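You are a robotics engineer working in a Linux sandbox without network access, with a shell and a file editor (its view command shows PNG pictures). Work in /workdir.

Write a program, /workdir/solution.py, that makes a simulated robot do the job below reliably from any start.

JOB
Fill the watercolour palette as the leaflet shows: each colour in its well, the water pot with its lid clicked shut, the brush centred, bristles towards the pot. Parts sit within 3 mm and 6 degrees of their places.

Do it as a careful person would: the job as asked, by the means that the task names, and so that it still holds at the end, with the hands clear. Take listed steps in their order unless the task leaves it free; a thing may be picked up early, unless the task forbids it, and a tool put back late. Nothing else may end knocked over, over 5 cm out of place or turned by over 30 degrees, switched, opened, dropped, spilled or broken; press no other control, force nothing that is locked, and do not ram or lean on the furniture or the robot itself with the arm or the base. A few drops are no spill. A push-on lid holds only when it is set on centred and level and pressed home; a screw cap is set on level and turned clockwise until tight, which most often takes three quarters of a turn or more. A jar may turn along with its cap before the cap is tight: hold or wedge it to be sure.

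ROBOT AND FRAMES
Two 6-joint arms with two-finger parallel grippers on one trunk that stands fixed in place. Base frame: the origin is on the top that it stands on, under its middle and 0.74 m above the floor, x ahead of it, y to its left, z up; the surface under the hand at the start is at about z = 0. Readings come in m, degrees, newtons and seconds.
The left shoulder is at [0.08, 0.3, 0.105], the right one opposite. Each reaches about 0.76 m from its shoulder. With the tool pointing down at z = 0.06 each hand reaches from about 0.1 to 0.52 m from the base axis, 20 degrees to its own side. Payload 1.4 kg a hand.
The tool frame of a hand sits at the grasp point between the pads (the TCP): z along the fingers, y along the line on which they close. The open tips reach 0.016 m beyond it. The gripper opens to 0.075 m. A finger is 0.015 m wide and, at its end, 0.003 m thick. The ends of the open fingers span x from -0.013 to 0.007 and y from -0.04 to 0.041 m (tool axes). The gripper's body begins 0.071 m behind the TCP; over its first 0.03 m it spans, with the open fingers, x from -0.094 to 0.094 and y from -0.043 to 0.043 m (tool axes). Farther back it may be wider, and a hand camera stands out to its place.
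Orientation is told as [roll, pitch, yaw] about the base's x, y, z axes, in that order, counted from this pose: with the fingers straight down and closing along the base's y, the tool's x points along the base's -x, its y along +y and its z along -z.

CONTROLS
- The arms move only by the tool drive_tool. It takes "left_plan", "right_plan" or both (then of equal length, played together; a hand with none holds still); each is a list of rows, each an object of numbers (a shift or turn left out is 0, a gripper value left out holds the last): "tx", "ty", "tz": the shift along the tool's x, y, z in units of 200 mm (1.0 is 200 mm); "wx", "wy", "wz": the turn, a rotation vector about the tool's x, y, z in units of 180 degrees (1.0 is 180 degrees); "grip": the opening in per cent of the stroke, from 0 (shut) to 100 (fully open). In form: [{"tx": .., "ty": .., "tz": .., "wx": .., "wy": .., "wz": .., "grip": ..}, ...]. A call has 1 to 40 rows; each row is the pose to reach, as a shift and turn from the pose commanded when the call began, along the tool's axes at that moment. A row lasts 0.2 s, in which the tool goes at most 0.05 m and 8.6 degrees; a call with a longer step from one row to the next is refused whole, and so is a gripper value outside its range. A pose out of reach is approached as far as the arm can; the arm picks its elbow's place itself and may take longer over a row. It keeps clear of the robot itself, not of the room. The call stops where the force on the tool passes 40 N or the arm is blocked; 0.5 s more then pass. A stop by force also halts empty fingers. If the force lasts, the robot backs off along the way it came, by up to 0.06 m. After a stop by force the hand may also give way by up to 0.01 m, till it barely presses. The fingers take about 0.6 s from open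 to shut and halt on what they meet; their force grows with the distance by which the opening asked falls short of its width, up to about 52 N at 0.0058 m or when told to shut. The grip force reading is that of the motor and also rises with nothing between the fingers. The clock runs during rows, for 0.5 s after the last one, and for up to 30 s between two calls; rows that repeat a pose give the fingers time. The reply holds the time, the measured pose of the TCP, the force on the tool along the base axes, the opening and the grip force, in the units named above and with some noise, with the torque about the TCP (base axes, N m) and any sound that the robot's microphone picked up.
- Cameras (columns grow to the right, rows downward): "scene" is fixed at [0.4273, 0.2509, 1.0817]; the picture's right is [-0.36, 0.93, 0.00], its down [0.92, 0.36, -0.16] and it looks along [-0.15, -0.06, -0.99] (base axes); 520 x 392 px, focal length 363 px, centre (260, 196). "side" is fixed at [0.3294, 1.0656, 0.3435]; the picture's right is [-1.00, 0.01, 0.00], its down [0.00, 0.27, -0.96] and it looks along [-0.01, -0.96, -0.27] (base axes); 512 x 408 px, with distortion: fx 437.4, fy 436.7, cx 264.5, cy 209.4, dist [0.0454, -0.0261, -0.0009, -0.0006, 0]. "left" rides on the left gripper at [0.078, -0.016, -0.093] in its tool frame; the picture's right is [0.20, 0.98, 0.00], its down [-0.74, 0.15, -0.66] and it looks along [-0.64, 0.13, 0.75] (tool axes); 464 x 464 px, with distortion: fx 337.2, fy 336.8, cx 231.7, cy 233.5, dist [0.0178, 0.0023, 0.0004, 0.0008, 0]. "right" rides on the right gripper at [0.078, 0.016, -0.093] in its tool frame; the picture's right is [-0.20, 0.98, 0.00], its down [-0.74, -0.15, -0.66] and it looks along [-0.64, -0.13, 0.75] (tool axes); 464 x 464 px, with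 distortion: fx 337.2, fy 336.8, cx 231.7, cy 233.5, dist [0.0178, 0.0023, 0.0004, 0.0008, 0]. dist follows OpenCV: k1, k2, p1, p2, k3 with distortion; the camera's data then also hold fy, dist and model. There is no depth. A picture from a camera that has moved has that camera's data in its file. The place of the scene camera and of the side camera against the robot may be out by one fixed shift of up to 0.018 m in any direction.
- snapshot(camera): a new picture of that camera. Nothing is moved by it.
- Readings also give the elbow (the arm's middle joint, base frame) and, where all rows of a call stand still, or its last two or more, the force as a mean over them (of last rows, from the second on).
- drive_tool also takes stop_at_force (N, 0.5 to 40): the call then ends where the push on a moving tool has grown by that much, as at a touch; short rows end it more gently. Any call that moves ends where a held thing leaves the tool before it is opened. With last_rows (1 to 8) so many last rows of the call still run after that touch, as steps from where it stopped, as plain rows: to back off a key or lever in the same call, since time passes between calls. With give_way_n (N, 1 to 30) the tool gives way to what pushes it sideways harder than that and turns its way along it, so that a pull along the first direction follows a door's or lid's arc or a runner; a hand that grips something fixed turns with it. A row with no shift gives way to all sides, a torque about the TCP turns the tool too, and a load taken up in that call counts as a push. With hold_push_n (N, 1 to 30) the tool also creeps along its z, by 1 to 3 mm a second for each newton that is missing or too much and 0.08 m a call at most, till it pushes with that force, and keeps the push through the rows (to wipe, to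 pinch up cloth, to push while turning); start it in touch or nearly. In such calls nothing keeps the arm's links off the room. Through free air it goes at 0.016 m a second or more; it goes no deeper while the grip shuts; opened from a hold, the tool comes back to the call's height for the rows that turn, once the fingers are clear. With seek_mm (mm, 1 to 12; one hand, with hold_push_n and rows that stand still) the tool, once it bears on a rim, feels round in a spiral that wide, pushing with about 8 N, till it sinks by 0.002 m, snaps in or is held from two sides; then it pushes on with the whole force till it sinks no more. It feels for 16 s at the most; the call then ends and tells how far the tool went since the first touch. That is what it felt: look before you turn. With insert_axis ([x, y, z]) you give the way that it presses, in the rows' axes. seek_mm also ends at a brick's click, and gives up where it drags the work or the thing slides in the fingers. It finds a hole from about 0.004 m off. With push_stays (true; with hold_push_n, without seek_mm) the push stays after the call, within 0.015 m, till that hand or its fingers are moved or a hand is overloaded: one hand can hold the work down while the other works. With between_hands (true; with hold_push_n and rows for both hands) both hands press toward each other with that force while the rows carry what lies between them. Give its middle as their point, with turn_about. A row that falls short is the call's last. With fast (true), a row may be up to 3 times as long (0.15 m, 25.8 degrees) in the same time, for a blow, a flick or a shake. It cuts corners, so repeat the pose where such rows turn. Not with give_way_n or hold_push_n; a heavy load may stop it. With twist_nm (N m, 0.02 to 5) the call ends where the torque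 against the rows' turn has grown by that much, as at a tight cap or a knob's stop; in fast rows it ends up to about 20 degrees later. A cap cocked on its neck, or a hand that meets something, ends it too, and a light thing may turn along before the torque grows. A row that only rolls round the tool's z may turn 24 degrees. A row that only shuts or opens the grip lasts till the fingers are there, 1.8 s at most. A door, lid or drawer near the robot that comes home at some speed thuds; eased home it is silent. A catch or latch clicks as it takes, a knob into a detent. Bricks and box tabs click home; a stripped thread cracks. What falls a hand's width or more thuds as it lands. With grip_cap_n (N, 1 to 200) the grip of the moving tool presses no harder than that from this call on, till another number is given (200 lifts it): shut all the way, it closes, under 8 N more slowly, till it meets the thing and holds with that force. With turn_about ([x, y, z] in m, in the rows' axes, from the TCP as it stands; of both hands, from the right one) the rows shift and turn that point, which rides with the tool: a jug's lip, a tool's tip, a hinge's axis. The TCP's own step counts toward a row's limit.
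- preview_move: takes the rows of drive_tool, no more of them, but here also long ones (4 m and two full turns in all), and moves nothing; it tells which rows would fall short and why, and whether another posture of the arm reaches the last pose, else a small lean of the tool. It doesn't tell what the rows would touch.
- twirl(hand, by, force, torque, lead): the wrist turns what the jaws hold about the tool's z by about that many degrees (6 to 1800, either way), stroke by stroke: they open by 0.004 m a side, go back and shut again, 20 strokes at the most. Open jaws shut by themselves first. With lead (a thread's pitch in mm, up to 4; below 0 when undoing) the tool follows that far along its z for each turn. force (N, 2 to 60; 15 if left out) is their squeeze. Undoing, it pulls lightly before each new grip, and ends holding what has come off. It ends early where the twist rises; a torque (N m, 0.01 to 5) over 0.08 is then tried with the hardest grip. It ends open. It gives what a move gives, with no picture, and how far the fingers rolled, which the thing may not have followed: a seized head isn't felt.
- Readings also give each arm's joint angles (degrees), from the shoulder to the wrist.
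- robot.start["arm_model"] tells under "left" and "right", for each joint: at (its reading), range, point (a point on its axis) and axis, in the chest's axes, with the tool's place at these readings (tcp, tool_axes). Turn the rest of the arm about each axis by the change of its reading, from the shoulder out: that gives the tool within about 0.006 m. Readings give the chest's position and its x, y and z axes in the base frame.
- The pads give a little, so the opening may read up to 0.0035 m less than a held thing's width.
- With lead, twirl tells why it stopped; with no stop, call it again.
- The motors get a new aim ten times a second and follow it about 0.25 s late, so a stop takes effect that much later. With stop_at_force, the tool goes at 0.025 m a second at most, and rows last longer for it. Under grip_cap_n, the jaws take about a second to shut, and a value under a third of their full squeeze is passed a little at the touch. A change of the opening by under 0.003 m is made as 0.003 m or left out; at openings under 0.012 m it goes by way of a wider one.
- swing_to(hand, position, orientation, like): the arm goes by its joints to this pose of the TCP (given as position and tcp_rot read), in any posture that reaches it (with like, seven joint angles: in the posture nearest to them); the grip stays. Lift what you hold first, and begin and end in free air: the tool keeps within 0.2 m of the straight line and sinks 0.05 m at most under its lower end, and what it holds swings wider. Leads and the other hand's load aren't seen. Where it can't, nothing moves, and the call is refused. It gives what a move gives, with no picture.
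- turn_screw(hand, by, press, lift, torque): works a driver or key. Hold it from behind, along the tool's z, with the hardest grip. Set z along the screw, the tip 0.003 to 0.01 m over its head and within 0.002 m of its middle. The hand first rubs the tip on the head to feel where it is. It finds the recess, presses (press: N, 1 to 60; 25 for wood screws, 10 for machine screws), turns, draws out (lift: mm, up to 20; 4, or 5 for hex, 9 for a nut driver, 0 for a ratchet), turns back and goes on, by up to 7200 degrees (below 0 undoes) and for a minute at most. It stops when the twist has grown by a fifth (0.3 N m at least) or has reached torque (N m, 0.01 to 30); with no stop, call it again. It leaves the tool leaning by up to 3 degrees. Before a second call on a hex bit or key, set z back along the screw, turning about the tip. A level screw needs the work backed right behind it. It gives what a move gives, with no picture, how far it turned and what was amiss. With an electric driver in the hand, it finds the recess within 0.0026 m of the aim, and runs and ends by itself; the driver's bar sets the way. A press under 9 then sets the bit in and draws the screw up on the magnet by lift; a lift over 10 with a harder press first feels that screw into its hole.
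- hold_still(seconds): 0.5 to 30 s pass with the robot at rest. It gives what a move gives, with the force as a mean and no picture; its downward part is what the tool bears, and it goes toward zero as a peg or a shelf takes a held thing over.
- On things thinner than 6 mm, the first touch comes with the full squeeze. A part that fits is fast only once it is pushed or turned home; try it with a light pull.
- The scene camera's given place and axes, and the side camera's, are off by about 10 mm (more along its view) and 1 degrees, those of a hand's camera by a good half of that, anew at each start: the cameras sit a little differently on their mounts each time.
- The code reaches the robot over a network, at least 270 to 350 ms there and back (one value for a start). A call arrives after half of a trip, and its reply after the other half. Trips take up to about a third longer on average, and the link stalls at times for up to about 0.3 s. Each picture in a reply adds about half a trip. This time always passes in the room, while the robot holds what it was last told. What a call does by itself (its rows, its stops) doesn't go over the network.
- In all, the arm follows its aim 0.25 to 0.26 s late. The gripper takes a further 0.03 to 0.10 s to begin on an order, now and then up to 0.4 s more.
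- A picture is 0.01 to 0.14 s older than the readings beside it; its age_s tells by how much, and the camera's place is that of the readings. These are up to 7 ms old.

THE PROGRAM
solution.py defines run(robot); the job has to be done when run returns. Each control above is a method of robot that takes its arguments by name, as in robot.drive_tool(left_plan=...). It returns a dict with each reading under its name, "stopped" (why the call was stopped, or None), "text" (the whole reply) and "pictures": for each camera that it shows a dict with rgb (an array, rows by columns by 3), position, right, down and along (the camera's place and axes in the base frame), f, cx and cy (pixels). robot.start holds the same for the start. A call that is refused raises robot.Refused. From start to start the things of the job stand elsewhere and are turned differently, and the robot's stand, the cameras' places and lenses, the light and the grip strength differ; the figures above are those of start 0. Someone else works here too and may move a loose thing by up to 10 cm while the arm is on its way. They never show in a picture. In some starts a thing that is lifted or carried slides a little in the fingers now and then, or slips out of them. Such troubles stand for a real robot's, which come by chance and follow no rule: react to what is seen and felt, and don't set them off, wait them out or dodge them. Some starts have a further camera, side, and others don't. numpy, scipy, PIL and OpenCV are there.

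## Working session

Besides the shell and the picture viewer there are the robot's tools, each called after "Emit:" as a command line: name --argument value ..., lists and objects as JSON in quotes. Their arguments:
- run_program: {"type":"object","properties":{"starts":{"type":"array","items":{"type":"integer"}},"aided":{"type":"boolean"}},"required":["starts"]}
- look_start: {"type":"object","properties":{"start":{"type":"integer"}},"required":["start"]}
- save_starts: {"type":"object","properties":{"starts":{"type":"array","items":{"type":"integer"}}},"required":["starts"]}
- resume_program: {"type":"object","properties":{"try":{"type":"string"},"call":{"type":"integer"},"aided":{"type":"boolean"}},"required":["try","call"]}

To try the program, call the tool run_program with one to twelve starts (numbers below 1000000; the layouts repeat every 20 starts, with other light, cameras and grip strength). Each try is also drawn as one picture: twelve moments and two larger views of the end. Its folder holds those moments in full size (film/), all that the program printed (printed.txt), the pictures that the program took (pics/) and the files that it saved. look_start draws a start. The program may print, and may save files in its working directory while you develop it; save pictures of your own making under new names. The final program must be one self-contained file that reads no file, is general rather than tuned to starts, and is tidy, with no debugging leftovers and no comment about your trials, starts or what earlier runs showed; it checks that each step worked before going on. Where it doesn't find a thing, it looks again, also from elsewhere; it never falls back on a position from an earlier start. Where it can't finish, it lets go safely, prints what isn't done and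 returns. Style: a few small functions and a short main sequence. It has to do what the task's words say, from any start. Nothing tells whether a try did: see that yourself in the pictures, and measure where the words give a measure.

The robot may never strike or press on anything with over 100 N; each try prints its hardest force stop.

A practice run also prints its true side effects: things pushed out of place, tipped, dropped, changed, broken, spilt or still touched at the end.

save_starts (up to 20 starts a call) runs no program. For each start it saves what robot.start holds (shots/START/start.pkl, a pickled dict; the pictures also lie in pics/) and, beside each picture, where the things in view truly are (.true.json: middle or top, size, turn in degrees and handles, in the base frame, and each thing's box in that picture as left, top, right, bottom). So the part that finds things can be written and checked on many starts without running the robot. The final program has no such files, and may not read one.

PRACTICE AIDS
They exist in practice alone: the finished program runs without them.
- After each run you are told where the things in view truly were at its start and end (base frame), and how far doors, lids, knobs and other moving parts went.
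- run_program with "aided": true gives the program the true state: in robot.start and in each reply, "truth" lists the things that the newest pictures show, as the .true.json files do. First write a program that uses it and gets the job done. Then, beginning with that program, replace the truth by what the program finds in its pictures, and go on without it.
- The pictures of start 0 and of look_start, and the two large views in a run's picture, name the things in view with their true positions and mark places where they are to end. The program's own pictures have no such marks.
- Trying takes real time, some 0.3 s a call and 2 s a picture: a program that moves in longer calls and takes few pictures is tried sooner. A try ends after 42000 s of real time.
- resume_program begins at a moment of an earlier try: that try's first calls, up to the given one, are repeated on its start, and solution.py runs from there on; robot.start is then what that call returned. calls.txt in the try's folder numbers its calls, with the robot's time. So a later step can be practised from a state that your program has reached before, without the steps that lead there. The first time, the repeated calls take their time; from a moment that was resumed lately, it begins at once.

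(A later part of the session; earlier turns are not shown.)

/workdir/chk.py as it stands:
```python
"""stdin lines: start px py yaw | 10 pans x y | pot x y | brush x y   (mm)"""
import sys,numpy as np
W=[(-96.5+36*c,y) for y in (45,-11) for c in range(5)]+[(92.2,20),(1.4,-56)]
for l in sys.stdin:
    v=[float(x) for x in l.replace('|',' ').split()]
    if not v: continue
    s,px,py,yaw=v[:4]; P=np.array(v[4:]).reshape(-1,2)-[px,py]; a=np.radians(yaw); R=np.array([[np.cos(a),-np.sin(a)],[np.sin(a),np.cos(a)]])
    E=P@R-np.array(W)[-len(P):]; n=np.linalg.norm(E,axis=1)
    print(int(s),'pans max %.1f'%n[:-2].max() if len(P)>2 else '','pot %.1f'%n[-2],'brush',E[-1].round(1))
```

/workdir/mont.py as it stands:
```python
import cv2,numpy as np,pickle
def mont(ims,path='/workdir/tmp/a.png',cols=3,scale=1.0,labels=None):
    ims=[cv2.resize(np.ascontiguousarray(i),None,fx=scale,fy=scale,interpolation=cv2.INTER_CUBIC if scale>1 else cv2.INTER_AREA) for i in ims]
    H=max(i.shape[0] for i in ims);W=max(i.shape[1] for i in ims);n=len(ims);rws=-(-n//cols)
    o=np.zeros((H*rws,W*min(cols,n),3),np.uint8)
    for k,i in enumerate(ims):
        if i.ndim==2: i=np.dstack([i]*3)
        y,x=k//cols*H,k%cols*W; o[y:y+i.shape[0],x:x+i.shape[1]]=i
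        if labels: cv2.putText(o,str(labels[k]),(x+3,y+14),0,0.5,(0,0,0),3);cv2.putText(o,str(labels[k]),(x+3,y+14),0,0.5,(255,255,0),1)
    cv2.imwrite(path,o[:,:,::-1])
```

Emit:
run_program --starts '[145,122,124,127,128,129,131,133,134,135,136,139]'

```text
start 145: the program ran to its end; ended at 1218 s after 494 calls; force stops 0; side effects: none; picture: runs/036_start145/film.png
truly, at the start (base frame, m): beech palette middle [0.375, 0.163, 0.028], turned -135.0 degrees; white watercolour pan middle [0.223, 0.046, 0.016], turned -135.0 degrees; yellow watercolour pan middle [0.678, 0.283, 0.011], turned -33.0 degrees; orange watercolour pan middle [0.178, -0.028, 0.016], turned -122.0 degrees; red watercolour pan middle [0.618, 0.318, 0.016], turned 57.0 degrees; pink watercolour pan middle [0.518, 0.488, 0.013], turned 107.0 degrees; purple watercolour pan middle [0.179, 0.08, 0.016], turned 148.0 degrees; blue watercolour pan middle [0.298, 0.428, 0.007], turned -89.0 degrees; green watercolour pan middle [0.146, 0.143, 0.016], turned -76.0 degrees; brown watercolour pan middle [0.482, 0.281, 0.016], turned 154.0 degrees; black watercolour pan middle [0.487, 0.12, 0.016], turned 157.0 degrees; steel water pot middle [0.314, -0.045, 0.027], turned 44.0 degrees; wash brush middle [0.288, 0.247, 0.022], turned -135.0 degrees; teal pot lid middle [0.244, -0.097, 0.015], turned 156.0 degrees; watercolour board middle [0.361, 0.177, 0.009], turned -135.0 degrees; watercolour palette leaflet middle [0.518, -0.04, 0.133], turned -134.0 degrees
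truly, at the end (base frame, m): beech palette middle [0.373, 0.163, 0.028], turned -135.0 degrees; white watercolour pan middle [0.474, 0.199, 0.03], turned 45.0 degrees; yellow watercolour pan middle [0.448, 0.173, 0.03], turned 45.0 degrees; orange watercolour pan middle [0.422, 0.149, 0.03], turned -135.0 degrees; red watercolour pan middle [0.397, 0.123, 0.03], turned 45.0 degrees; pink watercolour pan middle [0.372, 0.098, 0.03], turned 44.0 degrees; purple watercolour pan middle [0.434, 0.239, 0.03], turned -135.0 degrees; blue watercolour pan middle [0.409, 0.213, 0.03], turned -135.0 degrees; green watercolour pan middle [0.383, 0.188, 0.03], turned 45.0 degrees; brown watercolour pan middle [0.358, 0.163, 0.03], turned 45.0 degrees; black watercolour pan middle [0.332, 0.138, 0.03], turned -135.0 degrees; steel water pot middle [0.322, 0.084, 0.037], turned -28.0 degrees; wash brush middle [0.332, 0.201, 0.04], turned -135.0 degrees; teal pot lid middle [0.322, 0.084, 0.052], turned -115.0 degrees
attempt: stopped in row 7 (left hand): the held thing left the tool; the commanded pose is now the measured one
attempt: the white pan is not where it was
attempt: the white pan did not go in
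attempt: the red pan did not go in
The palette is filled.

start 122: the program ran to its end; ended at 874 s after 374 calls; force stops 0; side effects: none; picture: runs/036_start122/film.png
truly, at the start (base frame, m): beech palette middle [0.388, 0.172, 0.028], turned -135.0 degrees; white watercolour pan middle [0.256, 0.062, 0.016], turned 83.0 degrees; yellow watercolour pan middle [0.632, 0.379, 0.016], turned -17.0 degrees; orange watercolour pan middle [0.266, -0.058, 0.016], turned -174.0 degrees; red watercolour pan middle [0.511, 0.303, 0.016], turned -6.0 degrees; pink watercolour pan middle [0.312, 0.412, 0.007], turned 26.0 degrees; purple watercolour pan middle [0.114, -0.006, 0.016], turned 29.0 degrees; blue watercolour pan middle [0.536, 0.451, 0.016], turned 44.0 degrees; green watercolour pan middle [0.13, 0.063, 0.016], turned -136.0 degrees; brown watercolour pan middle [0.559, 0.387, 0.016], turned 136.0 degrees; black watercolour pan middle [0.611, 0.24, 0.016], turned -138.0 degrees; steel water pot middle [0.301, -0.009, 0.027], turned -135.0 degrees; wash brush middle [0.301, 0.256, 0.022], turned -135.0 degrees; teal pot lid middle [0.236, -0.125, 0.013], turned 114.0 degrees; watercolour palette leaflet middle [0.539, -0.022, 0.133], turned -136.0 degrees
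truly, at the end (base frame, m): beech palette middle [0.387, 0.172, 0.028], turned -135.0 degrees; white watercolour pan middle [0.487, 0.21, 0.03], turned 45.0 degrees; yellow watercolour pan middle [0.463, 0.184, 0.03], turned 44.0 degrees; orange watercolour pan middle [0.437, 0.158, 0.03], turned -135.0 degrees; red watercolour pan middle [0.411, 0.132, 0.03], turned -135.0 degrees; pink watercolour pan middle [0.386, 0.107, 0.03], turned 45.0 degrees; purple watercolour pan middle [0.448, 0.249, 0.03], turned 46.0 degrees; blue watercolour pan middle [0.422, 0.224, 0.03], turned -134.0 degrees; green watercolour pan middle [0.397, 0.198, 0.03], turned -135.0 degrees; brown watercolour pan middle [0.372, 0.171, 0.03], turned 45.0 degrees; black watercolour pan middle [0.346, 0.146, 0.03], turned -135.0 degrees; steel water pot middle [0.336, 0.092, 0.037], turned -111.0 degrees; wash brush middle [0.345, 0.209, 0.04], turned -134.0 degrees; teal pot lid middle [0.336, 0.092, 0.052], turned -171.0 degrees
attempt: the yellow pan did not go in
attempt: the lid did not go in
The palette is filled.

start 124: the program ran to its end; ended at 988 s after 409 calls; force stops 0; side effects: none; picture: runs/036_start124/film.png
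truly, at the start (base frame, m): beech palette middle [0.362, 0.126, 0.028], turned -136.0 degrees; white watercolour pan middle [0.223, -0.013, 0.016], turned 130.0 degrees; yellow watercolour pan middle [0.638, 0.313, 0.016], turned 86.0 degrees; orange watercolour pan middle [0.135, -0.075, 0.012], turned -72.0 degrees; red watercolour pan middle [0.489, 0.251, 0.016], turned 124.0 degrees; pink watercolour pan middle [0.433, 0.409, 0.016], turned 145.0 degrees; purple watercolour pan middle [0.153, 0.032, 0.016], turned -36.0 degrees; blue watercolour pan middle [0.381, 0.371, 0.016], turned 74.0 degrees; green watercolour pan middle [0.096, 0.079, 0.016], turned -138.0 degrees; brown watercolour pan middle [0.571, 0.391, 0.016], turned 50.0 degrees; black watercolour pan middle [0.556, 0.298, 0.016], turned 156.0 degrees; steel water pot middle [0.272, -0.045, 0.027], turned 63.0 degrees; wash brush middle [0.288, 0.247, 0.022], turned -135.0 degrees; teal pot lid middle [0.234, -0.134, 0.013], turned 7.0 degrees; watercolour board middle [0.361, 0.177, 0.009], turned -135.0 degrees; watercolour palette leaflet middle [0.529, -0.038, 0.133], turned -135.0 degrees
truly, at the end (base frame, m): beech palette middle [0.361, 0.126, 0.028], turned -136.0 degrees; white watercolour pan middle [0.463, 0.16, 0.03], turned -137.0 degrees; yellow watercolour pan middle [0.436, 0.136, 0.03], turned 43.0 degrees; orange watercolour pan middle [0.41, 0.111, 0.03], turned 44.0 degrees; red watercolour pan middle [0.385, 0.086, 0.03], turned 44.0 degrees; pink watercolour pan middle [0.358, 0.061, 0.03], turned 44.0 degrees; purple watercolour pan middle [0.424, 0.201, 0.03], turned 44.0 degrees; blue watercolour pan middle [0.398, 0.176, 0.03], turned 44.0 degrees; green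 watercolour pan middle [0.372, 0.152, 0.03], turned -136.0 degrees; brown watercolour pan middle [0.346, 0.127, 0.03], turned 43.0 degrees; black watercolour pan middle [0.32, 0.102, 0.03], turned -136.0 degrees; steel water pot middle [0.309, 0.048, 0.037], turned 78.0 degrees; wash brush middle [0.323, 0.166, 0.04], turned -136.0 degrees; teal pot lid middle [0.309, 0.048, 0.052], turned -69.0 degrees
attempt: the orange pan did not go in
attempt: the lid is not where it was
The palette is filled.

start 127: the program ran to its end; ended at 3165 s after 1067 calls; force stops 0; side effects: none; picture: runs/036_start127/film.png
truly, at the start (base frame, m): beech palette middle [0.375, 0.166, 0.028], turned -136.0 degrees; white watercolour pan middle [0.224, 0.015, 0.016], turned -86.0 degrees; yellow watercolour pan middle [0.655, 0.3, 0.016], turned -76.0 degrees; orange watercolour pan middle [0.125, -0.04, 0.015], turned -67.0 degrees; red watercolour pan middle [0.471, 0.287, 0.016], turned -136.0 degrees; pink watercolour pan middle [0.514, 0.411, 0.016], turned 78.0 degrees; purple watercolour pan middle [0.195, 0.102, 0.016], turned 97.0 degrees; blue watercolour pan middle [0.449, 0.401, 0.016], turned 7.0 degrees; green watercolour pan middle [0.097, 0.029, 0.016], turned -120.0 degrees; brown watercolour pan middle [0.626, 0.393, 0.012], turned -2.0 degrees; black watercolour pan middle [0.571, 0.214, 0.016], turned 68.0 degrees; steel water pot middle [0.282, -0.012, 0.027], turned -136.0 degrees; wash brush middle [0.291, 0.253, 0.022], turned -136.0 degrees; teal pot lid middle [0.193, -0.096, 0.015], turned -78.0 degrees; watercolour board middle [0.361, 0.181, 0.009], turned -136.0 degrees; watercolour palette leaflet middle [0.558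, -0.005, 0.133], turned -133.0 degrees
truly, at the end (base frame, m): beech palette middle [0.375, 0.166, 0.028], turned -136.0 degrees; white watercolour pan middle [0.476, 0.2, 0.03], turned -136.0 degrees; yellow watercolour pan middle [0.45, 0.175, 0.03], turned -136.0 degrees; orange watercolour pan middle [0.075, -0.111, 0.007], turned -63.0 degrees; red watercolour pan middle [0.397, 0.126, 0.03], turned -136.0 degrees; pink watercolour pan middle [0.372, 0.1, 0.03], turned 44.0 degrees; purple watercolour pan middle [0.437, 0.241, 0.03], turned 44.0 degrees; blue watercolour pan middle [0.411, 0.216, 0.03], turned -136.0 degrees; green watercolour pan middle [0.385, 0.191, 0.03], turned -136.0 degrees; brown watercolour pan middle [0.359, 0.166, 0.03], turned 44.0 degrees; black watercolour pan middle [0.334, 0.141, 0.03], turned 44.0 degrees; steel water pot middle [0.321, 0.088, 0.037], turned -124.0 degrees; wash brush middle [0.335, 0.206, 0.04], turned -136.0 degrees; teal pot lid middle [0.321, 0.088, 0.052], turned -48.0 degrees
attempt: the orange pan is not where it was
attempt: things lie otherwise than they seemed
attempt: things lie otherwise than they seemed
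attempt: the orange pan is not where it was
attempt: the orange pan is not where it was
attempt: things lie otherwise than they seemed
attempt: the orange pan is not where it was
attempt: the orange pan is not where it was
attempt: the orange pan is not where it was
attempt: the orange pan is not where it was
attempt: things lie otherwise than they seemed
attempt: the orange pan is not where it was
attempt: there is no place to look from
attempt: there is no place to look from
attempt: there is no place to look from
attempt: there is no place to look from
attempt: there is no place to look from
attempt: there is no place to look from
attempt: there is no place to look from
attempt: there is no place to look from
attempt: there is no place to look from
attempt: there is no place to look from
attempt: there is no place to look from
attempt: there is no place to look from
attempt: there is no place to look from
attempt: there is no place to look from
attempt: there is no place to look from
attempt: there is no place to look from
attempt: there is no place to look from
attempt: there is no place to look from
attempt: there is no place to look from
attempt: there is no place to look from
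attempt: there is no place to look from
attempt: there is no place to look from
attempt: there is no place to look from
attempt: there is no place to look from
attempt: there is no place to look from
attempt: there is no place to look from
attempt: there is no place to look from
attempt: there is no place to look from
attempt: there is no place to look from
attempt: there is no place to look from
attempt: there is no place to look from
attempt: there is no place to look from
attempt: there is no place to look from
attempt: there is no place to look from
attempt: there is no place to look from
attempt: there is no place to look from
attempt: there is no place to look from
attempt: there is no place to look from
attempt: there is no place to look from
attempt: there is no place to look from
attempt: there is no place to look from
attempt: there is no place to look from
attempt: there is no place to look from
attempt: there is no place to look from
attempt: there is no place to look from
attempt: there is no place to look from
Not done: orange pan

start 128: the program ran to its end; ended at 929 s after 424 calls; force stops 0; side effects: none; picture: runs/036_start128/film.png
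truly, at the start (base frame, m): beech palette middle [0.375, 0.163, 0.028], turned -135.0 degrees; white watercolour pan middle [0.233, 0.021, 0.016], turned 13.0 degrees; yellow watercolour pan middle [0.57, 0.308, 0.016], turned 106.0 degrees; orange watercolour pan middle [0.185, -0.03, 0.016], turned -133.0 degrees; red watercolour pan middle [0.625, 0.39, 0.012], turned 114.0 degrees; pink watercolour pan middle [0.297, 0.435, 0.007], turned 80.0 degrees; purple watercolour pan middle [0.104, 0.167, 0.007], turned 116.0 degrees; blue watercolour pan middle [0.508, 0.496, 0.013], turned 99.0 degrees; green watercolour pan middle [0.133, 0.119, 0.016], turned 145.0 degrees; brown watercolour pan middle [0.692, 0.326, 0.007], turned 29.0 degrees; black watercolour pan middle [0.524, 0.272, 0.016], turned 37.0 degrees; steel water pot middle [0.286, -0.018, 0.027], turned -135.0 degrees; wash brush middle [0.288, 0.247, 0.022], turned -135.0 degrees; teal pot lid middle [0.217, -0.09, 0.015], turned -36.0 degrees; watercolour palette leaflet middle [0.522, -0.047, 0.133], turned -130.0 degrees
truly, at the end (base frame, m): beech palette middle [0.374, 0.162, 0.028], turned -135.0 degrees; white watercolour pan middle [0.475, 0.198, 0.03], turned -135.0 degrees; yellow watercolour pan middle [0.449, 0.173, 0.03], turned 45.0 degrees; orange watercolour pan middle [0.423, 0.148, 0.03], turned -135.0 degrees; red watercolour pan middle [0.398, 0.123, 0.03], turned 45.0 degrees; pink watercolour pan middle [0.373, 0.097, 0.03], turned 45.0 degrees; purple watercolour pan middle [0.435, 0.238, 0.03], turned -135.0 degrees; blue watercolour pan middle [0.409, 0.213, 0.03], turned 45.0 degrees; green watercolour pan middle [0.384, 0.188, 0.03], turned -135.0 degrees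; brown watercolour pan middle [0.359, 0.162, 0.03], turned 44.0 degrees; black watercolour pan middle [0.333, 0.136, 0.03], turned 45.0 degrees; steel water pot middle [0.323, 0.084, 0.037], turned -77.0 degrees; wash brush middle [0.333, 0.201, 0.04], turned -135.0 degrees; teal pot lid middle [0.323, 0.084, 0.052], turned -7.0 degrees
The palette is filled.

start 129: the program ran to its end; ended at 905 s after 415 calls; force stops 0; side effects: none; picture: runs/036_start129/film.png
truly, at the start (base frame, m): beech palette middle [0.375, 0.163, 0.028], turned -135.0 degrees; white watercolour pan middle [0.23, 0.064, 0.016], turned -105.0 degrees; yellow watercolour pan middle [0.595, 0.304, 0.016], turned -176.0 degrees; orange watercolour pan middle [0.173, -0.052, 0.016], turned -138.0 degrees; red watercolour pan middle [0.541, 0.342, 0.016], turned 120.0 degrees; pink watercolour pan middle [0.46, 0.433, 0.016], turned 106.0 degrees; purple watercolour pan middle [0.129, 0.004, 0.016], turned 3.0 degrees; blue watercolour pan middle [0.533, 0.463, 0.015], turned 76.0 degrees; green watercolour pan middle [0.11, 0.137, 0.012], turned -87.0 degrees; brown watercolour pan middle [0.617, 0.361, 0.016], turned -136.0 degrees; black watercolour pan middle [0.556, 0.228, 0.016], turned -38.0 degrees; steel water pot middle [0.267, -0.001, 0.027], turned -37.0 degrees; wash brush middle [0.288, 0.247, 0.022], turned -135.0 degrees; teal pot lid middle [0.24, -0.124, 0.015], turned 97.0 degrees; watercolour board middle [0.361, 0.177, 0.009], turned -135.0 degrees; watercolour palette leaflet middle [0.555, 0.01, 0.133], turned -134.0 degrees
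truly, at the end (base frame, m): beech palette middle [0.374, 0.163, 0.028], turned -135.0 degrees; white watercolour pan middle [0.474, 0.199, 0.03], turned -135.0 degrees; yellow watercolour pan middle [0.449, 0.175, 0.03], turned -135.0 degrees; orange watercolour pan middle [0.424, 0.149, 0.03], turned -135.0 degrees; red watercolour pan middle [0.398, 0.123, 0.03], turned 45.0 degrees; pink watercolour pan middle [0.373, 0.098, 0.03], turned 45.0 degrees; purple watercolour pan middle [0.435, 0.24, 0.03], turned 45.0 degrees; blue watercolour pan middle [0.41, 0.214, 0.03], turned 45.0 degrees; green watercolour pan middle [0.383, 0.188, 0.03], turned -135.0 degrees; brown watercolour pan middle [0.358, 0.163, 0.03], turned -135.0 degrees; black watercolour pan middle [0.333, 0.138, 0.03], turned -135.0 degrees; steel water pot middle [0.323, 0.084, 0.037], turned -84.0 degrees; wash brush middle [0.334, 0.201, 0.04], turned -135.0 degrees; teal pot lid middle [0.323, 0.084, 0.052], turned 67.0 degrees
attempt: the blue pan is not where it was
attempt: the water pot does not sit in its place
The palette is filled.

start 131: the program ran to its end; ended at 1120 s after 471 calls; force stops 0; side effects: none; picture: runs/036_start131/film.png
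truly, at the start (base frame, m): beech palette middle [0.375, 0.163, 0.028], turned -135.0 degrees; white watercolour pan middle [0.124, -0.055, 0.013], turned 141.0 degrees; yellow watercolour pan middle [0.701, 0.299, 0.007], turned -48.0 degrees; orange watercolour pan middle [0.187, 0.015, 0.016], turned -142.0 degrees; red watercolour pan middle [0.613, 0.261, 0.016], turned -27.0 degrees; pink watercolour pan middle [0.395, 0.349, 0.016], turned 9.0 degrees; purple watercolour pan middle [0.194, 0.089, 0.016], turned -15.0 degrees; blue watercolour pan middle [0.447, 0.32, 0.016], turned -99.0 degrees; green watercolour pan middle [0.105, 0.189, 0.007], turned -7.0 degrees; brown watercolour pan middle [0.594, 0.414, 0.012], turned 16.0 degrees; black watercolour pan middle [0.558, 0.2, 0.016], turned 46.0 degrees; steel water pot middle [0.269, -0.016, 0.027], turned -166.0 degrees; wash brush middle [0.288, 0.247, 0.022], turned -135.0 degrees; teal pot lid middle [0.23, -0.074, 0.015], turned -135.0 degrees; watercolour board middle [0.361, 0.177, 0.009], turned -135.0 degrees; watercolour palette leaflet middle [0.544, -0.026, 0.133], turned -137.0 degrees
truly, at the end (base frame, m): beech palette middle [0.374, 0.163, 0.028], turned -135.0 degrees; white watercolour pan middle [0.475, 0.201, 0.03], turned -135.0 degrees; yellow watercolour pan middle [0.449, 0.175, 0.03], turned 44.0 degrees; orange watercolour pan middle [0.424, 0.149, 0.03], turned -135.0 degrees; red watercolour pan middle [0.399, 0.124, 0.03], turned 45.0 degrees; pink watercolour pan middle [0.373, 0.099, 0.03], turned 45.0 degrees; purple watercolour pan middle [0.435, 0.24, 0.03], turned 45.0 degrees; blue watercolour pan middle [0.409, 0.214, 0.03], turned -135.0 degrees; green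 watercolour pan middle [0.384, 0.188, 0.03], turned 45.0 degrees; brown watercolour pan middle [0.36, 0.163, 0.03], turned 45.0 degrees; black watercolour pan middle [0.334, 0.137, 0.03], turned 45.0 degrees; steel water pot middle [0.323, 0.083, 0.037], turned -136.0 degrees; wash brush middle [0.333, 0.201, 0.04], turned -135.0 degrees; teal pot lid middle [0.323, 0.083, 0.052], turned -104.0 degrees
attempt: the white pan did not go in
attempt: the white pan did not go in
attempt: stopped in row 6 (left hand): the held thing left the tool; the commanded pose is now the measured one
The palette is filled.

start 133: the program ran to its end; ended at 967 s after 449 calls; force stops 0; side effects: none; picture: runs/036_start133/film.png
truly, at the start (base frame, m): beech palette middle [0.375, 0.163, 0.028], turned -135.0 degrees; white watercolour pan middle [0.227, 0.054, 0.016], turned 148.0 degrees; yellow watercolour pan middle [0.703, 0.308, 0.007], turned 114.0 degrees; orange watercolour pan middle [0.192, -0.005, 0.016], turned -19.0 degrees; red watercolour pan middle [0.515, 0.293, 0.016], turned -135.0 degrees; pink watercolour pan middle [0.479, 0.465, 0.016], turned 107.0 degrees; purple watercolour pan middle [0.113, 0.179, 0.007], turned -92.0 degrees; blue watercolour pan middle [0.505, 0.372, 0.016], turned -16.0 degrees; green watercolour pan middle [0.149, 0.059, 0.016], turned 2.0 degrees; brown watercolour pan middle [0.639, 0.373, 0.012], turned -173.0 degrees; black watercolour pan middle [0.529, 0.24, 0.016], turned 150.0 degrees; steel water pot middle [0.281, 0.002, 0.027], turned 136.0 degrees; wash brush middle [0.288, 0.247, 0.022], turned -135.0 degrees; teal pot lid middle [0.187, -0.1, 0.015], turned -83.0 degrees; watercolour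 board middle [0.361, 0.177, 0.009], turned -135.0 degrees; watercolour palette leaflet middle [0.575, 0.024, 0.133], turned -134.0 degrees
truly, at the end (base frame, m): beech palette middle [0.374, 0.163, 0.028], turned -135.0 degrees; white watercolour pan middle [0.474, 0.2, 0.03], turned -135.0 degrees; yellow watercolour pan middle [0.449, 0.174, 0.03], turned 45.0 degrees; orange watercolour pan middle [0.424, 0.148, 0.03], turned 45.0 degrees; red watercolour pan middle [0.398, 0.123, 0.03], turned -135.0 degrees; pink watercolour pan middle [0.372, 0.097, 0.03], turned 45.0 degrees; purple watercolour pan middle [0.435, 0.239, 0.03], turned -135.0 degrees; blue watercolour pan middle [0.409, 0.213, 0.03], turned -135.0 degrees; green watercolour pan middle [0.384, 0.188, 0.03], turned 45.0 degrees; brown watercolour pan middle [0.358, 0.162, 0.03], turned -135.0 degrees; black watercolour pan middle [0.333, 0.137, 0.03], turned 45.0 degrees; steel water pot middle [0.322, 0.083, 0.037], turned 149.0 degrees; wash brush middle [0.333, 0.201, 0.04], turned -135.0 degrees; teal pot lid middle [0.322, 0.083, 0.052], turned -52.0 degrees
The palette is filled.

start 134: the program ran to its end; ended at 1001 s after 425 calls; force stops 0; side effects: none; picture: runs/036_start134/film.png
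truly, at the start (base frame, m): beech palette middle [0.375, 0.163, 0.028], turned -135.0 degrees; white watercolour pan middle [0.228, 0.001, 0.016], turned -100.0 degrees; yellow watercolour pan middle [0.49, 0.316, 0.016], turned -167.0 degrees; orange watercolour pan middle [0.143, -0.02, 0.016], turned -69.0 degrees; red watercolour pan middle [0.687, 0.329, 0.007], turned -123.0 degrees; pink watercolour pan middle [0.397, 0.38, 0.016], turned -9.0 degrees; purple watercolour pan middle [0.203, 0.098, 0.016], turned -86.0 degrees; blue watercolour pan middle [0.515, 0.46, 0.016], turned -138.0 degrees; green watercolour pan middle [0.097, 0.152, 0.007], turned -178.0 degrees; brown watercolour pan middle [0.569, 0.385, 0.016], turned 24.0 degrees; black watercolour pan middle [0.415, 0.025, 0.011], turned -44.0 degrees; steel water pot middle [0.311, -0.033, 0.027], turned 19.0 degrees; wash brush middle [0.288, 0.247, 0.022], turned -135.0 degrees; teal pot lid middle [0.262, -0.105, 0.015], turned 165.0 degrees; watercolour board middle [0.361, 0.177, 0.009], turned -135.0 degrees; watercolour palette leaflet middle [0.548, -0.01, 0.133], turned -135.0 degrees
truly, at the end (base frame, m): beech palette middle [0.374, 0.163, 0.028], turned -135.0 degrees; white watercolour pan middle [0.474, 0.199, 0.03], turned -135.0 degrees; yellow watercolour pan middle [0.449, 0.173, 0.03], turned -135.0 degrees; orange watercolour pan middle [0.424, 0.148, 0.03], turned 45.0 degrees; red watercolour pan middle [0.398, 0.124, 0.03], turned -135.0 degrees; pink watercolour pan middle [0.373, 0.097, 0.03], turned -135.0 degrees; purple watercolour pan middle [0.435, 0.239, 0.03], turned -135.0 degrees; blue watercolour pan middle [0.409, 0.213, 0.03], turned 45.0 degrees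; green watercolour pan middle [0.384, 0.188, 0.03], turned -135.0 degrees; brown watercolour pan middle [0.359, 0.163, 0.03], turned 45.0 degrees; black watercolour pan middle [0.333, 0.138, 0.03], turned 45.0 degrees; steel water pot middle [0.323, 0.084, 0.037], turned 35.0 degrees; wash brush middle [0.335, 0.203, 0.04], turned -135.0 degrees; teal pot lid middle [0.323, 0.084, 0.052], turned 119.0 degrees
The palette is filled.

start 135: the program ran to its end; ended at 991 s after 416 calls; force stops 0; side effects: none; picture: runs/036_start135/film.png
truly, at the start (base frame, m): beech palette middle [0.383, 0.179, 0.028], turned -125.0 degrees; white watercolour pan middle [0.245, 0.072, 0.016], turned 37.0 degrees; yellow watercolour pan middle [0.64, 0.308, 0.016], turned -20.0 degrees; orange watercolour pan middle [0.169, -0.025, 0.016], turned -43.0 degrees; red watercolour pan middle [0.605, 0.404, 0.011], turned 45.0 degrees; pink watercolour pan middle [0.481, 0.385, 0.016], turned -168.0 degrees; purple watercolour pan middle [0.123, 0.166, 0.007], turned 40.0 degrees; blue watercolour pan middle [0.556, 0.464, 0.007], turned -121.0 degrees; green watercolour pan middle [0.109, 0.073, 0.016], turned -135.0 degrees; brown watercolour pan middle [0.55, 0.326, 0.016], turned -9.0 degrees; black watercolour pan middle [0.552, 0.254, 0.016], turned -135.0 degrees; steel water pot middle [0.286, -0.068, 0.027], turned -17.0 degrees; wash brush middle [0.289, 0.249, 0.022], turned -135.0 degrees; teal pot lid middle [0.238, -0.145, 0.011], turned -157.0 degrees; watercolour palette leaflet middle [0.55, -0.015, 0.133], turned -135.0 degrees
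truly, at the end (base frame, m): beech palette middle [0.383, 0.179, 0.028], turned -125.0 degrees; white watercolour pan middle [0.475, 0.233, 0.03], turned 55.0 degrees; yellow watercolour pan middle [0.455, 0.204, 0.03], turned 54.0 degrees; orange watercolour pan middle [0.434, 0.173, 0.03], turned 55.0 degrees; red watercolour pan middle [0.413, 0.144, 0.03], turned -125.0 degrees; pink watercolour pan middle [0.392, 0.115, 0.03], turned -125.0 degrees; purple watercolour pan middle [0.43, 0.265, 0.03], turned 55.0 degrees; blue watercolour pan middle [0.409, 0.236, 0.03], turned -125.0 degrees; green watercolour pan middle [0.388, 0.207, 0.03], turned -125.0 degrees; brown watercolour pan middle [0.367, 0.177, 0.03], turned 54.0 degrees; black watercolour pan middle [0.347, 0.147, 0.03], turned -125.0 degrees; steel water pot middle [0.346, 0.093, 0.037], turned 53.0 degrees; wash brush middle [0.336, 0.21, 0.04], turned -125.0 degrees; teal pot lid middle [0.346, 0.093, 0.052], turned -68.0 degrees
attempt: the brown pan is not where it was
The palette is filled.

start 136: the program ran to its end; ended at 864 s after 383 calls; force stops 0; side effects: none; picture: runs/036_start136/film.png
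truly, at the start (base frame, m): beech palette middle [0.391, 0.162, 0.028], turned -135.0 degrees; white watercolour pan middle [0.219, 0.02, 0.016], turned 67.0 degrees; yellow watercolour pan middle [0.613, 0.278, 0.016], turned -62.0 degrees; orange watercolour pan middle [0.185, -0.06, 0.016], turned -163.0 degrees; red watercolour pan middle [0.51, 0.311, 0.016], turned -135.0 degrees; pink watercolour pan middle [0.44, 0.338, 0.016], turned -165.0 degrees; purple watercolour pan middle [0.171, 0.142, 0.016], turned 71.0 degrees; blue watercolour pan middle [0.475, 0.379, 0.016], turned -19.0 degrees; green watercolour pan middle [0.141, 0.055, 0.016], turned -21.0 degrees; brown watercolour pan middle [0.584, 0.402, 0.016], turned -79.0 degrees; black watercolour pan middle [0.546, 0.233, 0.016], turned -47.0 degrees; steel water pot middle [0.301, -0.046, 0.027], turned -136.0 degrees; wash brush middle [0.304, 0.246, 0.022], turned -135.0 degrees; teal pot lid middle [0.257, -0.105, 0.015], turned 80.0 degrees; watercolour board middle [0.376, 0.176, 0.009], turned -135.0 degrees; watercolour palette leaflet middle [0.554, -0.008, 0.133], turned -133.0 degrees
truly, at the end (base frame, m): beech palette middle [0.39, 0.162, 0.028], turned -135.0 degrees; white watercolour pan middle [0.49, 0.198, 0.03], turned 45.0 degrees; yellow watercolour pan middle [0.465, 0.173, 0.03], turned -135.0 degrees; orange watercolour pan middle [0.439, 0.147, 0.03], turned -135.0 degrees; red watercolour pan middle [0.414, 0.121, 0.03], turned -135.0 degrees; pink watercolour pan middle [0.389, 0.096, 0.03], turned -135.0 degrees; purple watercolour pan middle [0.45, 0.238, 0.03], turned 45.0 degrees; blue watercolour pan middle [0.425, 0.213, 0.03], turned -135.0 degrees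; green watercolour pan middle [0.4, 0.188, 0.03], turned 45.0 degrees; brown watercolour pan middle [0.375, 0.161, 0.03], turned -135.0 degrees; black watercolour pan middle [0.349, 0.136, 0.03], turned 45.0 degrees; steel water pot middle [0.339, 0.083, 0.037], turned -107.0 degrees; wash brush middle [0.349, 0.2, 0.04], turned -135.0 degrees; teal pot lid middle [0.339, 0.083, 0.052], turned 125.0 degrees
attempt: the arm did not get where it was sent
The palette is filled.

start 139: the program ran to its end; ended at 1057 s after 475 calls; force stops 0; side effects: none; picture: runs/036_start139/film.png
truly, at the start (base frame, m): beech palette middle [0.375, 0.163, 0.028], turned -135.0 degrees; white watercolour pan middle [0.223, 0.046, 0.016], turned -135.0 degrees; yellow watercolour pan middle [0.505, 0.3, 0.016], turned -57.0 degrees; orange watercolour pan middle [0.143, -0.02, 0.016], turned 75.0 degrees; red watercolour pan middle [0.569, 0.363, 0.016], turned 112.0 degrees; pink watercolour pan middle [0.5, 0.563, 0.007], turned -46.0 degrees; purple watercolour pan middle [0.134, 0.088, 0.016], turned -102.0 degrees; blue watercolour pan middle [0.369, 0.461, 0.007], turned -37.0 degrees; green watercolour pan middle [0.114, 0.179, 0.007], turned 117.0 degrees; brown watercolour pan middle [0.693, 0.299, 0.012], turned 77.0 degrees; black watercolour pan middle [0.563, 0.207, 0.016], turned 27.0 degrees; steel water pot middle [0.286, -0.018, 0.027], turned -135.0 degrees; wash brush middle [0.288, 0.247, 0.022], turned -135.0 degrees; teal pot lid middle [0.207, -0.086, 0.015], turned 176.0 degrees; watercolour palette leaflet middle [0.515, -0.051, 0.133], turned -133.0 degrees
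truly, at the end (base frame, m): beech palette middle [0.374, 0.162, 0.028], turned -135.0 degrees; white watercolour pan middle [0.475, 0.199, 0.03], turned -135.0 degrees; yellow watercolour pan middle [0.45, 0.173, 0.03], turned -136.0 degrees; orange watercolour pan middle [0.424, 0.148, 0.03], turned 45.0 degrees; red watercolour pan middle [0.398, 0.122, 0.03], turned 45.0 degrees; pink watercolour pan middle [0.373, 0.097, 0.03], turned -135.0 degrees; purple watercolour pan middle [0.435, 0.239, 0.03], turned -135.0 degrees; blue watercolour pan middle [0.41, 0.213, 0.03], turned 45.0 degrees; green watercolour pan middle [0.384, 0.187, 0.03], turned -135.0 degrees; brown watercolour pan middle [0.359, 0.162, 0.03], turned 45.0 degrees; black watercolour pan middle [0.333, 0.136, 0.03], turned 45.0 degrees; steel water pot middle [0.324, 0.084, 0.037], turned -138.0 degrees; wash brush middle [0.333, 0.199, 0.04], turned -135.0 degrees; teal pot lid middle [0.324, 0.084, 0.052], turned -140.0 degrees
attempt: stopped in row 5 (left hand): the held thing left the tool; the commanded pose is now the measured one
attempt: the blue pan did not go in
attempt: things lie otherwise than they seemed
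The palette is filled.
```

```bash
cd /workdir; python3 chk.py <<'EOF'
145 373 163 -135 | 474 199 448 173 422 149 397 123 372 98 434 239 409 213 383 188 358 163 332 138 | 322 84 | 332 201
122 387 172 -135 | 487 210 463 184 437 158 411 132 386 107 448 249 422 224 397 198 372 171 346 146 | 336 92 | 345 209
124 361 126 -136 | 463 160 436 136 410 111 385 86 358 61 424 201 398 176 372 152 346 127 320 102 | 309 48 | 323 166
128 374 162 -135 | 475 198 449 173 423 148 398 123 373 97 435 238 409 213 384 188 359 162 333 136 | 323 84 | 333 201
129 374 163 -135 | 474 199 449 175 424 149 398 123 373 98 435 240 410 214 383 188 358 163 333 138 | 323 84 | 334 201
131 374 163 -135 | 475 201 449 175 424 149 399 124 373 99 435 240 409 214 384 188 360 163 334 137 | 323 83 | 333 201
133 374 163 -135 | 474 200 449 174 424 148 398 123 372 97 435 239 409 213 384 188 358 162 333 137 | 322 83 | 333 201
134 374 163 -135 | 474 199 449 173 424 148 398 124 373 97 435 239 409 213 384 188 359 163 333 138 | 323 84 | 335 203
135 383 179 -125 | 475 233 455 204 434 173 413 144 392 115 430 265 409 236 388 207 367 177 347 147 | 346 93 | 336 210
136 390 162 -135 | 490 198 465 173 439 147 414 121 389 96 450 238 425 213 400 188 375 161 349 136 | 339 83 | 349 200
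139 374 162 -135 | 475 199 450 173 424 148 398 122 373 97 435 239 410 213 384 187 359 162 333 136 | 324 84 | 333 199
EOF
cat fseq.py; ls runs/036_start127/pics | wc -l; ls runs/036_start127/pics | head -100 | tr '\n' ' '; head -c 1500 runs/036_start127/calls.txt
```

```text
145 pans max 1.1 pot 0.3 brush [0.7 0.1]
122 pans max 1.7 pot 0.7 brush [2.1 0.1]
124 pans max 1.5 pot 0.6 brush [-1.9  0.8]
128 pans max 1.0 pot 1.3 brush [ 0.  -0.6]
129 pans max 1.1 pot 0.3 brush [0.  0.8]
131 pans max 1.9 pot 0.7 brush [0.7 0.1]
133 pans max 1.0 pot 1.2 brush [0.7 0.1]
134 pans max 1.0 pot 0.3 brush [-2.1  0.1]
135 pans max 1.6 pot 1.1 brush [ 0.2 -0.3]
136 pans max 1.1 pot 0.3 brush [0.7 0.1]
139 pans max 1.4 pot 1.7 brush [1.4 0.8]
import sys,glob,cv2,numpy as np
from mont import mont
d,a,b=sys.argv[1],int(sys.argv[2]),int(sys.argv[3]); step=int(sys.argv[4]) if len(sys.argv)>4 else 1
fs=[f for f in sorted(glob.glob(f'/workdir/runs/{d}/pics/*_left.png'),key=lambda f:int(f.split('/')[-1].split('_')[0])) if a<=int(f.split('/')[-1].split('_')[0])<=b][::step]
print(len(fs))
mont([cv2.imread(f)[...,::-1] for f in fs],cols=7,labels=[f.split('/')[-1].split('_')[0] for f in fs],scale=.45)
924
000_left.json 000_left.png 000_right.json 000_right.png 000_scene.json 000_scene.png 000_side.json 000_side.png 003_left.json 003_left.png 006_scene.json 006_scene.png 009_left.json 009_left.png 011_left.json 011_left.png 014_left.json 014_left.png 016_left.json 016_left.png 019_left.json 019_left.png 021_left.json 021_left.png 024_left.json 024_left.png 027_scene.json 027_scene.png 030_left.json 030_left.png 033_left.json 033_left.png 036_left.json 036_left.png 039_left.json 039_left.png 042_left.json 042_left.png 045_left.json 045_left.png 048_left.json 048_left.png 051_left.json 051_left.png 054_left.json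 054_left.png 057_left.json 057_left.png 060_left.json 060_left.png 063_left.json 063_left.png 065_left.json 065_left.png 068_left.json 068_left.png 070_left.json 070_left.png 073_left.json 073_left.png 077_left.json 077_left.png 079_left.json 079_left.png 082_left.json 082_left.png 084_left.json 084_left.png 087_left.json 087_left.png 090_left.json 090_left.png 092_left.json 092_left.png 097_left.json 097_left.png 099_left.json 099_left.png 1001_left.json 1001_left.png 1003_left.json 1003_left.png 1005_left.json 1005_left.png 1007_left.json 1007_left.png 1009_left.json 1009_left.png 1011_left.json 1011_left.png 1014_left.json 1014_left.png 1016_left.json 1016_left.png 1018_left.json 1018_left.png 1020_left.json 1020_left.png 1022_left.json 1022_left.png 1 1.4 s swing_to
2 2.5 s swing_to
3 2.8 s snapshot
4 7.2 s drive_tool
5 7.5 s snapshot
6 13.4 s drive_tool
7 13.7 s snapshot
8 17.7 s drive_tool
9 18.0 s snapshot
10 23.2 s drive_tool
11 23.5 s snapshot
12 26.7 s drive_tool
13 27.0 s snapshot
14 32.4 s drive_tool
15 32.7 s snapshot
16 36.7 s drive_tool
17 37.0 s snapshot
18 43.1 s drive_tool
19 43.4 s snapshot
20 49.7 s drive_tool
21 50.0 s snapshot
22 56.7 s drive_tool
23 57.0 s snapshot
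24 63.3 s drive_tool
25 63.6 s snapshot
26 72.2 s drive_tool
27 72.5 s snapshot
28 81.7 s drive_tool
29 82.0 s snapshot
30 91.9 s drive_tool
31 92.2 s snapshot
32 98.6 s drive_tool
33 98.9 s snapshot
34 106.0 s drive_tool
35 106.3 s snapshot
36 113.7 s drive_tool
37 114.0 s snapshot
38 123.2 s drive_tool
39 123.5 s snapshot
40 133.0 s drive_tool
41 133.3 s snapshot
42 142.2 s drive_tool
43 142.5 s snapshot
44 152.5 s drive_tool
45 152.8 s snapshot
46 159.9 s drive_tool
47 160.2 s snapshot
48 166.2 s drive_tool
49 166.6 s snapshot
50 174.6 s drive_tool
51 174.9 s snapshot
52 183.9 s drive_tool
53 184.2 s snapshot
54 185.1 s preview_move
55 185.4 s preview_move
56 187.8 s drive_tool
57 188.1 s snapshot
58 192.5 s drive_tool
59 192.8 s snapshot
60 196.8 s drive_tool
61 197.2 s snapshot
62 201.0 s drive_tool
63 201.3 s snapshot
64 204.1 s drive_tool
65 205.5 s drive_tool
66 205.8 s snapshot
67 213.0 s drive_tool
68 213.3 s snapshot
69 217.7 s drive_tool
70 218.0 s snapshot
71 225.7 s drive_tool
72 227.1 s drive_tool
73 228.9 s drive_tool
74 229.
```

View /workdir/runs/036_start127/film.png

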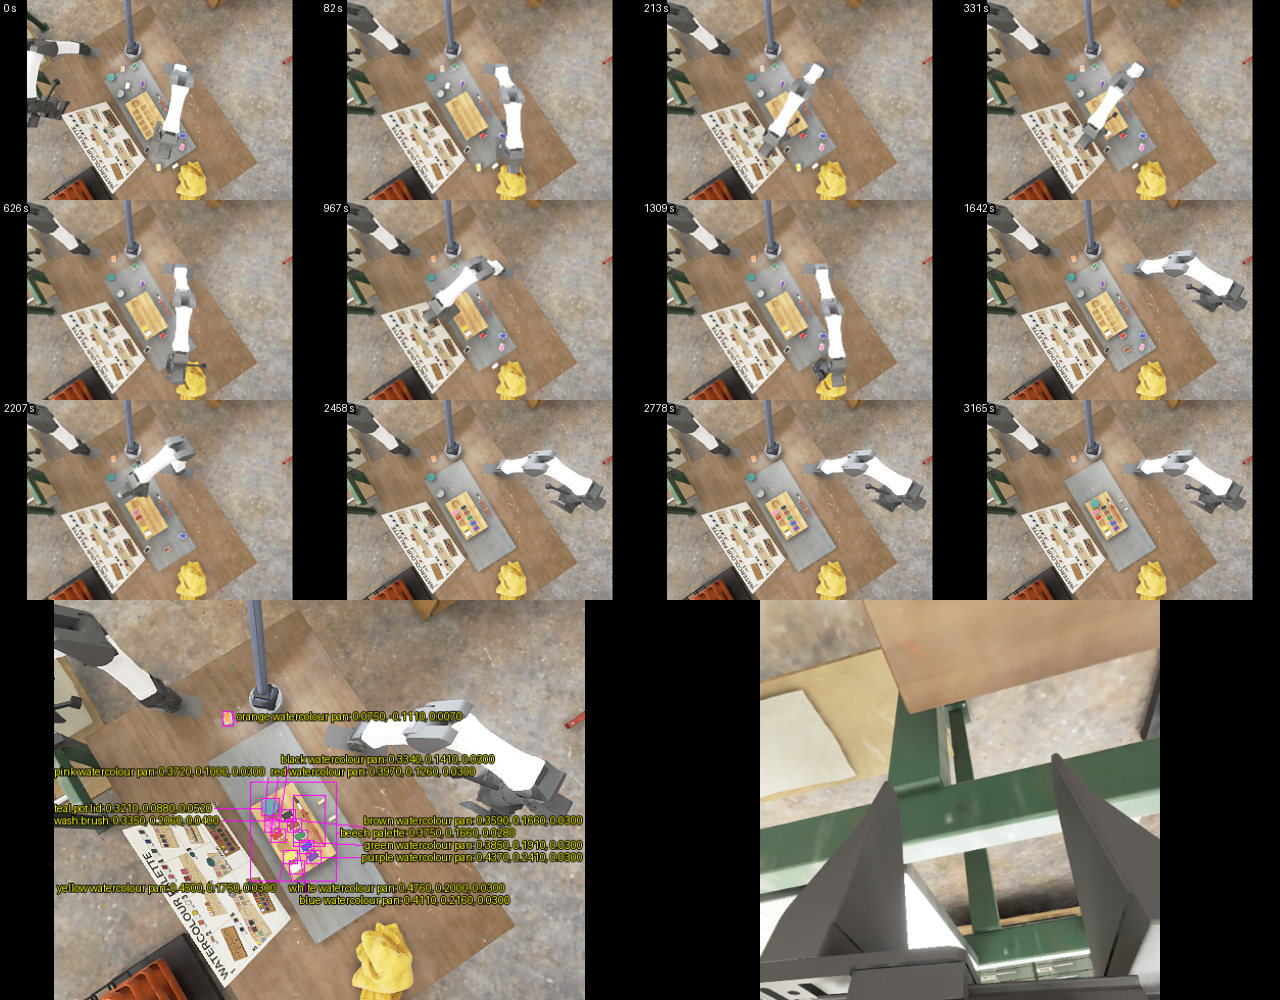

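```bash
cd /workdir; awk '$2>300 && $2<420' runs/036_start127/calls.txt | tr '\n' ';' | cut -c1-1800; echo; python3 fseq.py 036_start127 92 230; ls runs/036_start127/pics | grep 'scene.png' | sort -n | tr '\n' ' '
```

```text
111 302.6 s drive_tool;112 302.9 s snapshot;113 307.3 s drive_tool;114 307.6 s snapshot;115 311.7 s drive_tool;116 312.0 s snapshot;117 314.8 s drive_tool;118 316.2 s drive_tool;119 316.5 s snapshot;120 322.8 s drive_tool;121 323.1 s snapshot;122 327.3 s drive_tool;123 327.6 s snapshot;124 331.5 s drive_tool;125 331.8 s snapshot;126 335.6 s drive_tool;127 335.9 s snapshot;128 343.6 s drive_tool;129 345.0 s drive_tool;130 346.8 s drive_tool;131 347.1 s snapshot;132 351.2 s drive_tool;133 351.5 s snapshot;134 355.9 s preview_move;135 356.2 s preview_move;136 358.0 s drive_tool;137 358.4 s snapshot;138 366.6 s drive_tool;139 366.9 s snapshot;140 375.0 s drive_tool;141 375.4 s snapshot;142 380.5 s drive_tool;143 380.8 s snapshot;144 386.8 s drive_tool;145 387.1 s snapshot;146 391.7 s drive_tool;147 392.0 s snapshot;148 400.6 s drive_tool;149 400.9 s snapshot;150 406.5 s drive_tool;151 406.9 s snapshot;152 413.5 s drive_tool;153 413.8 s snapshot;

48
000_scene.png 006_scene.png 027_scene.png 128_scene.png 169_scene.png 239_scene.png 302_scene.png 366_scene.png 472_scene.png 519_scene.png 581_scene.png 645_scene.png 867_scene.png 971_scene.png 
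```

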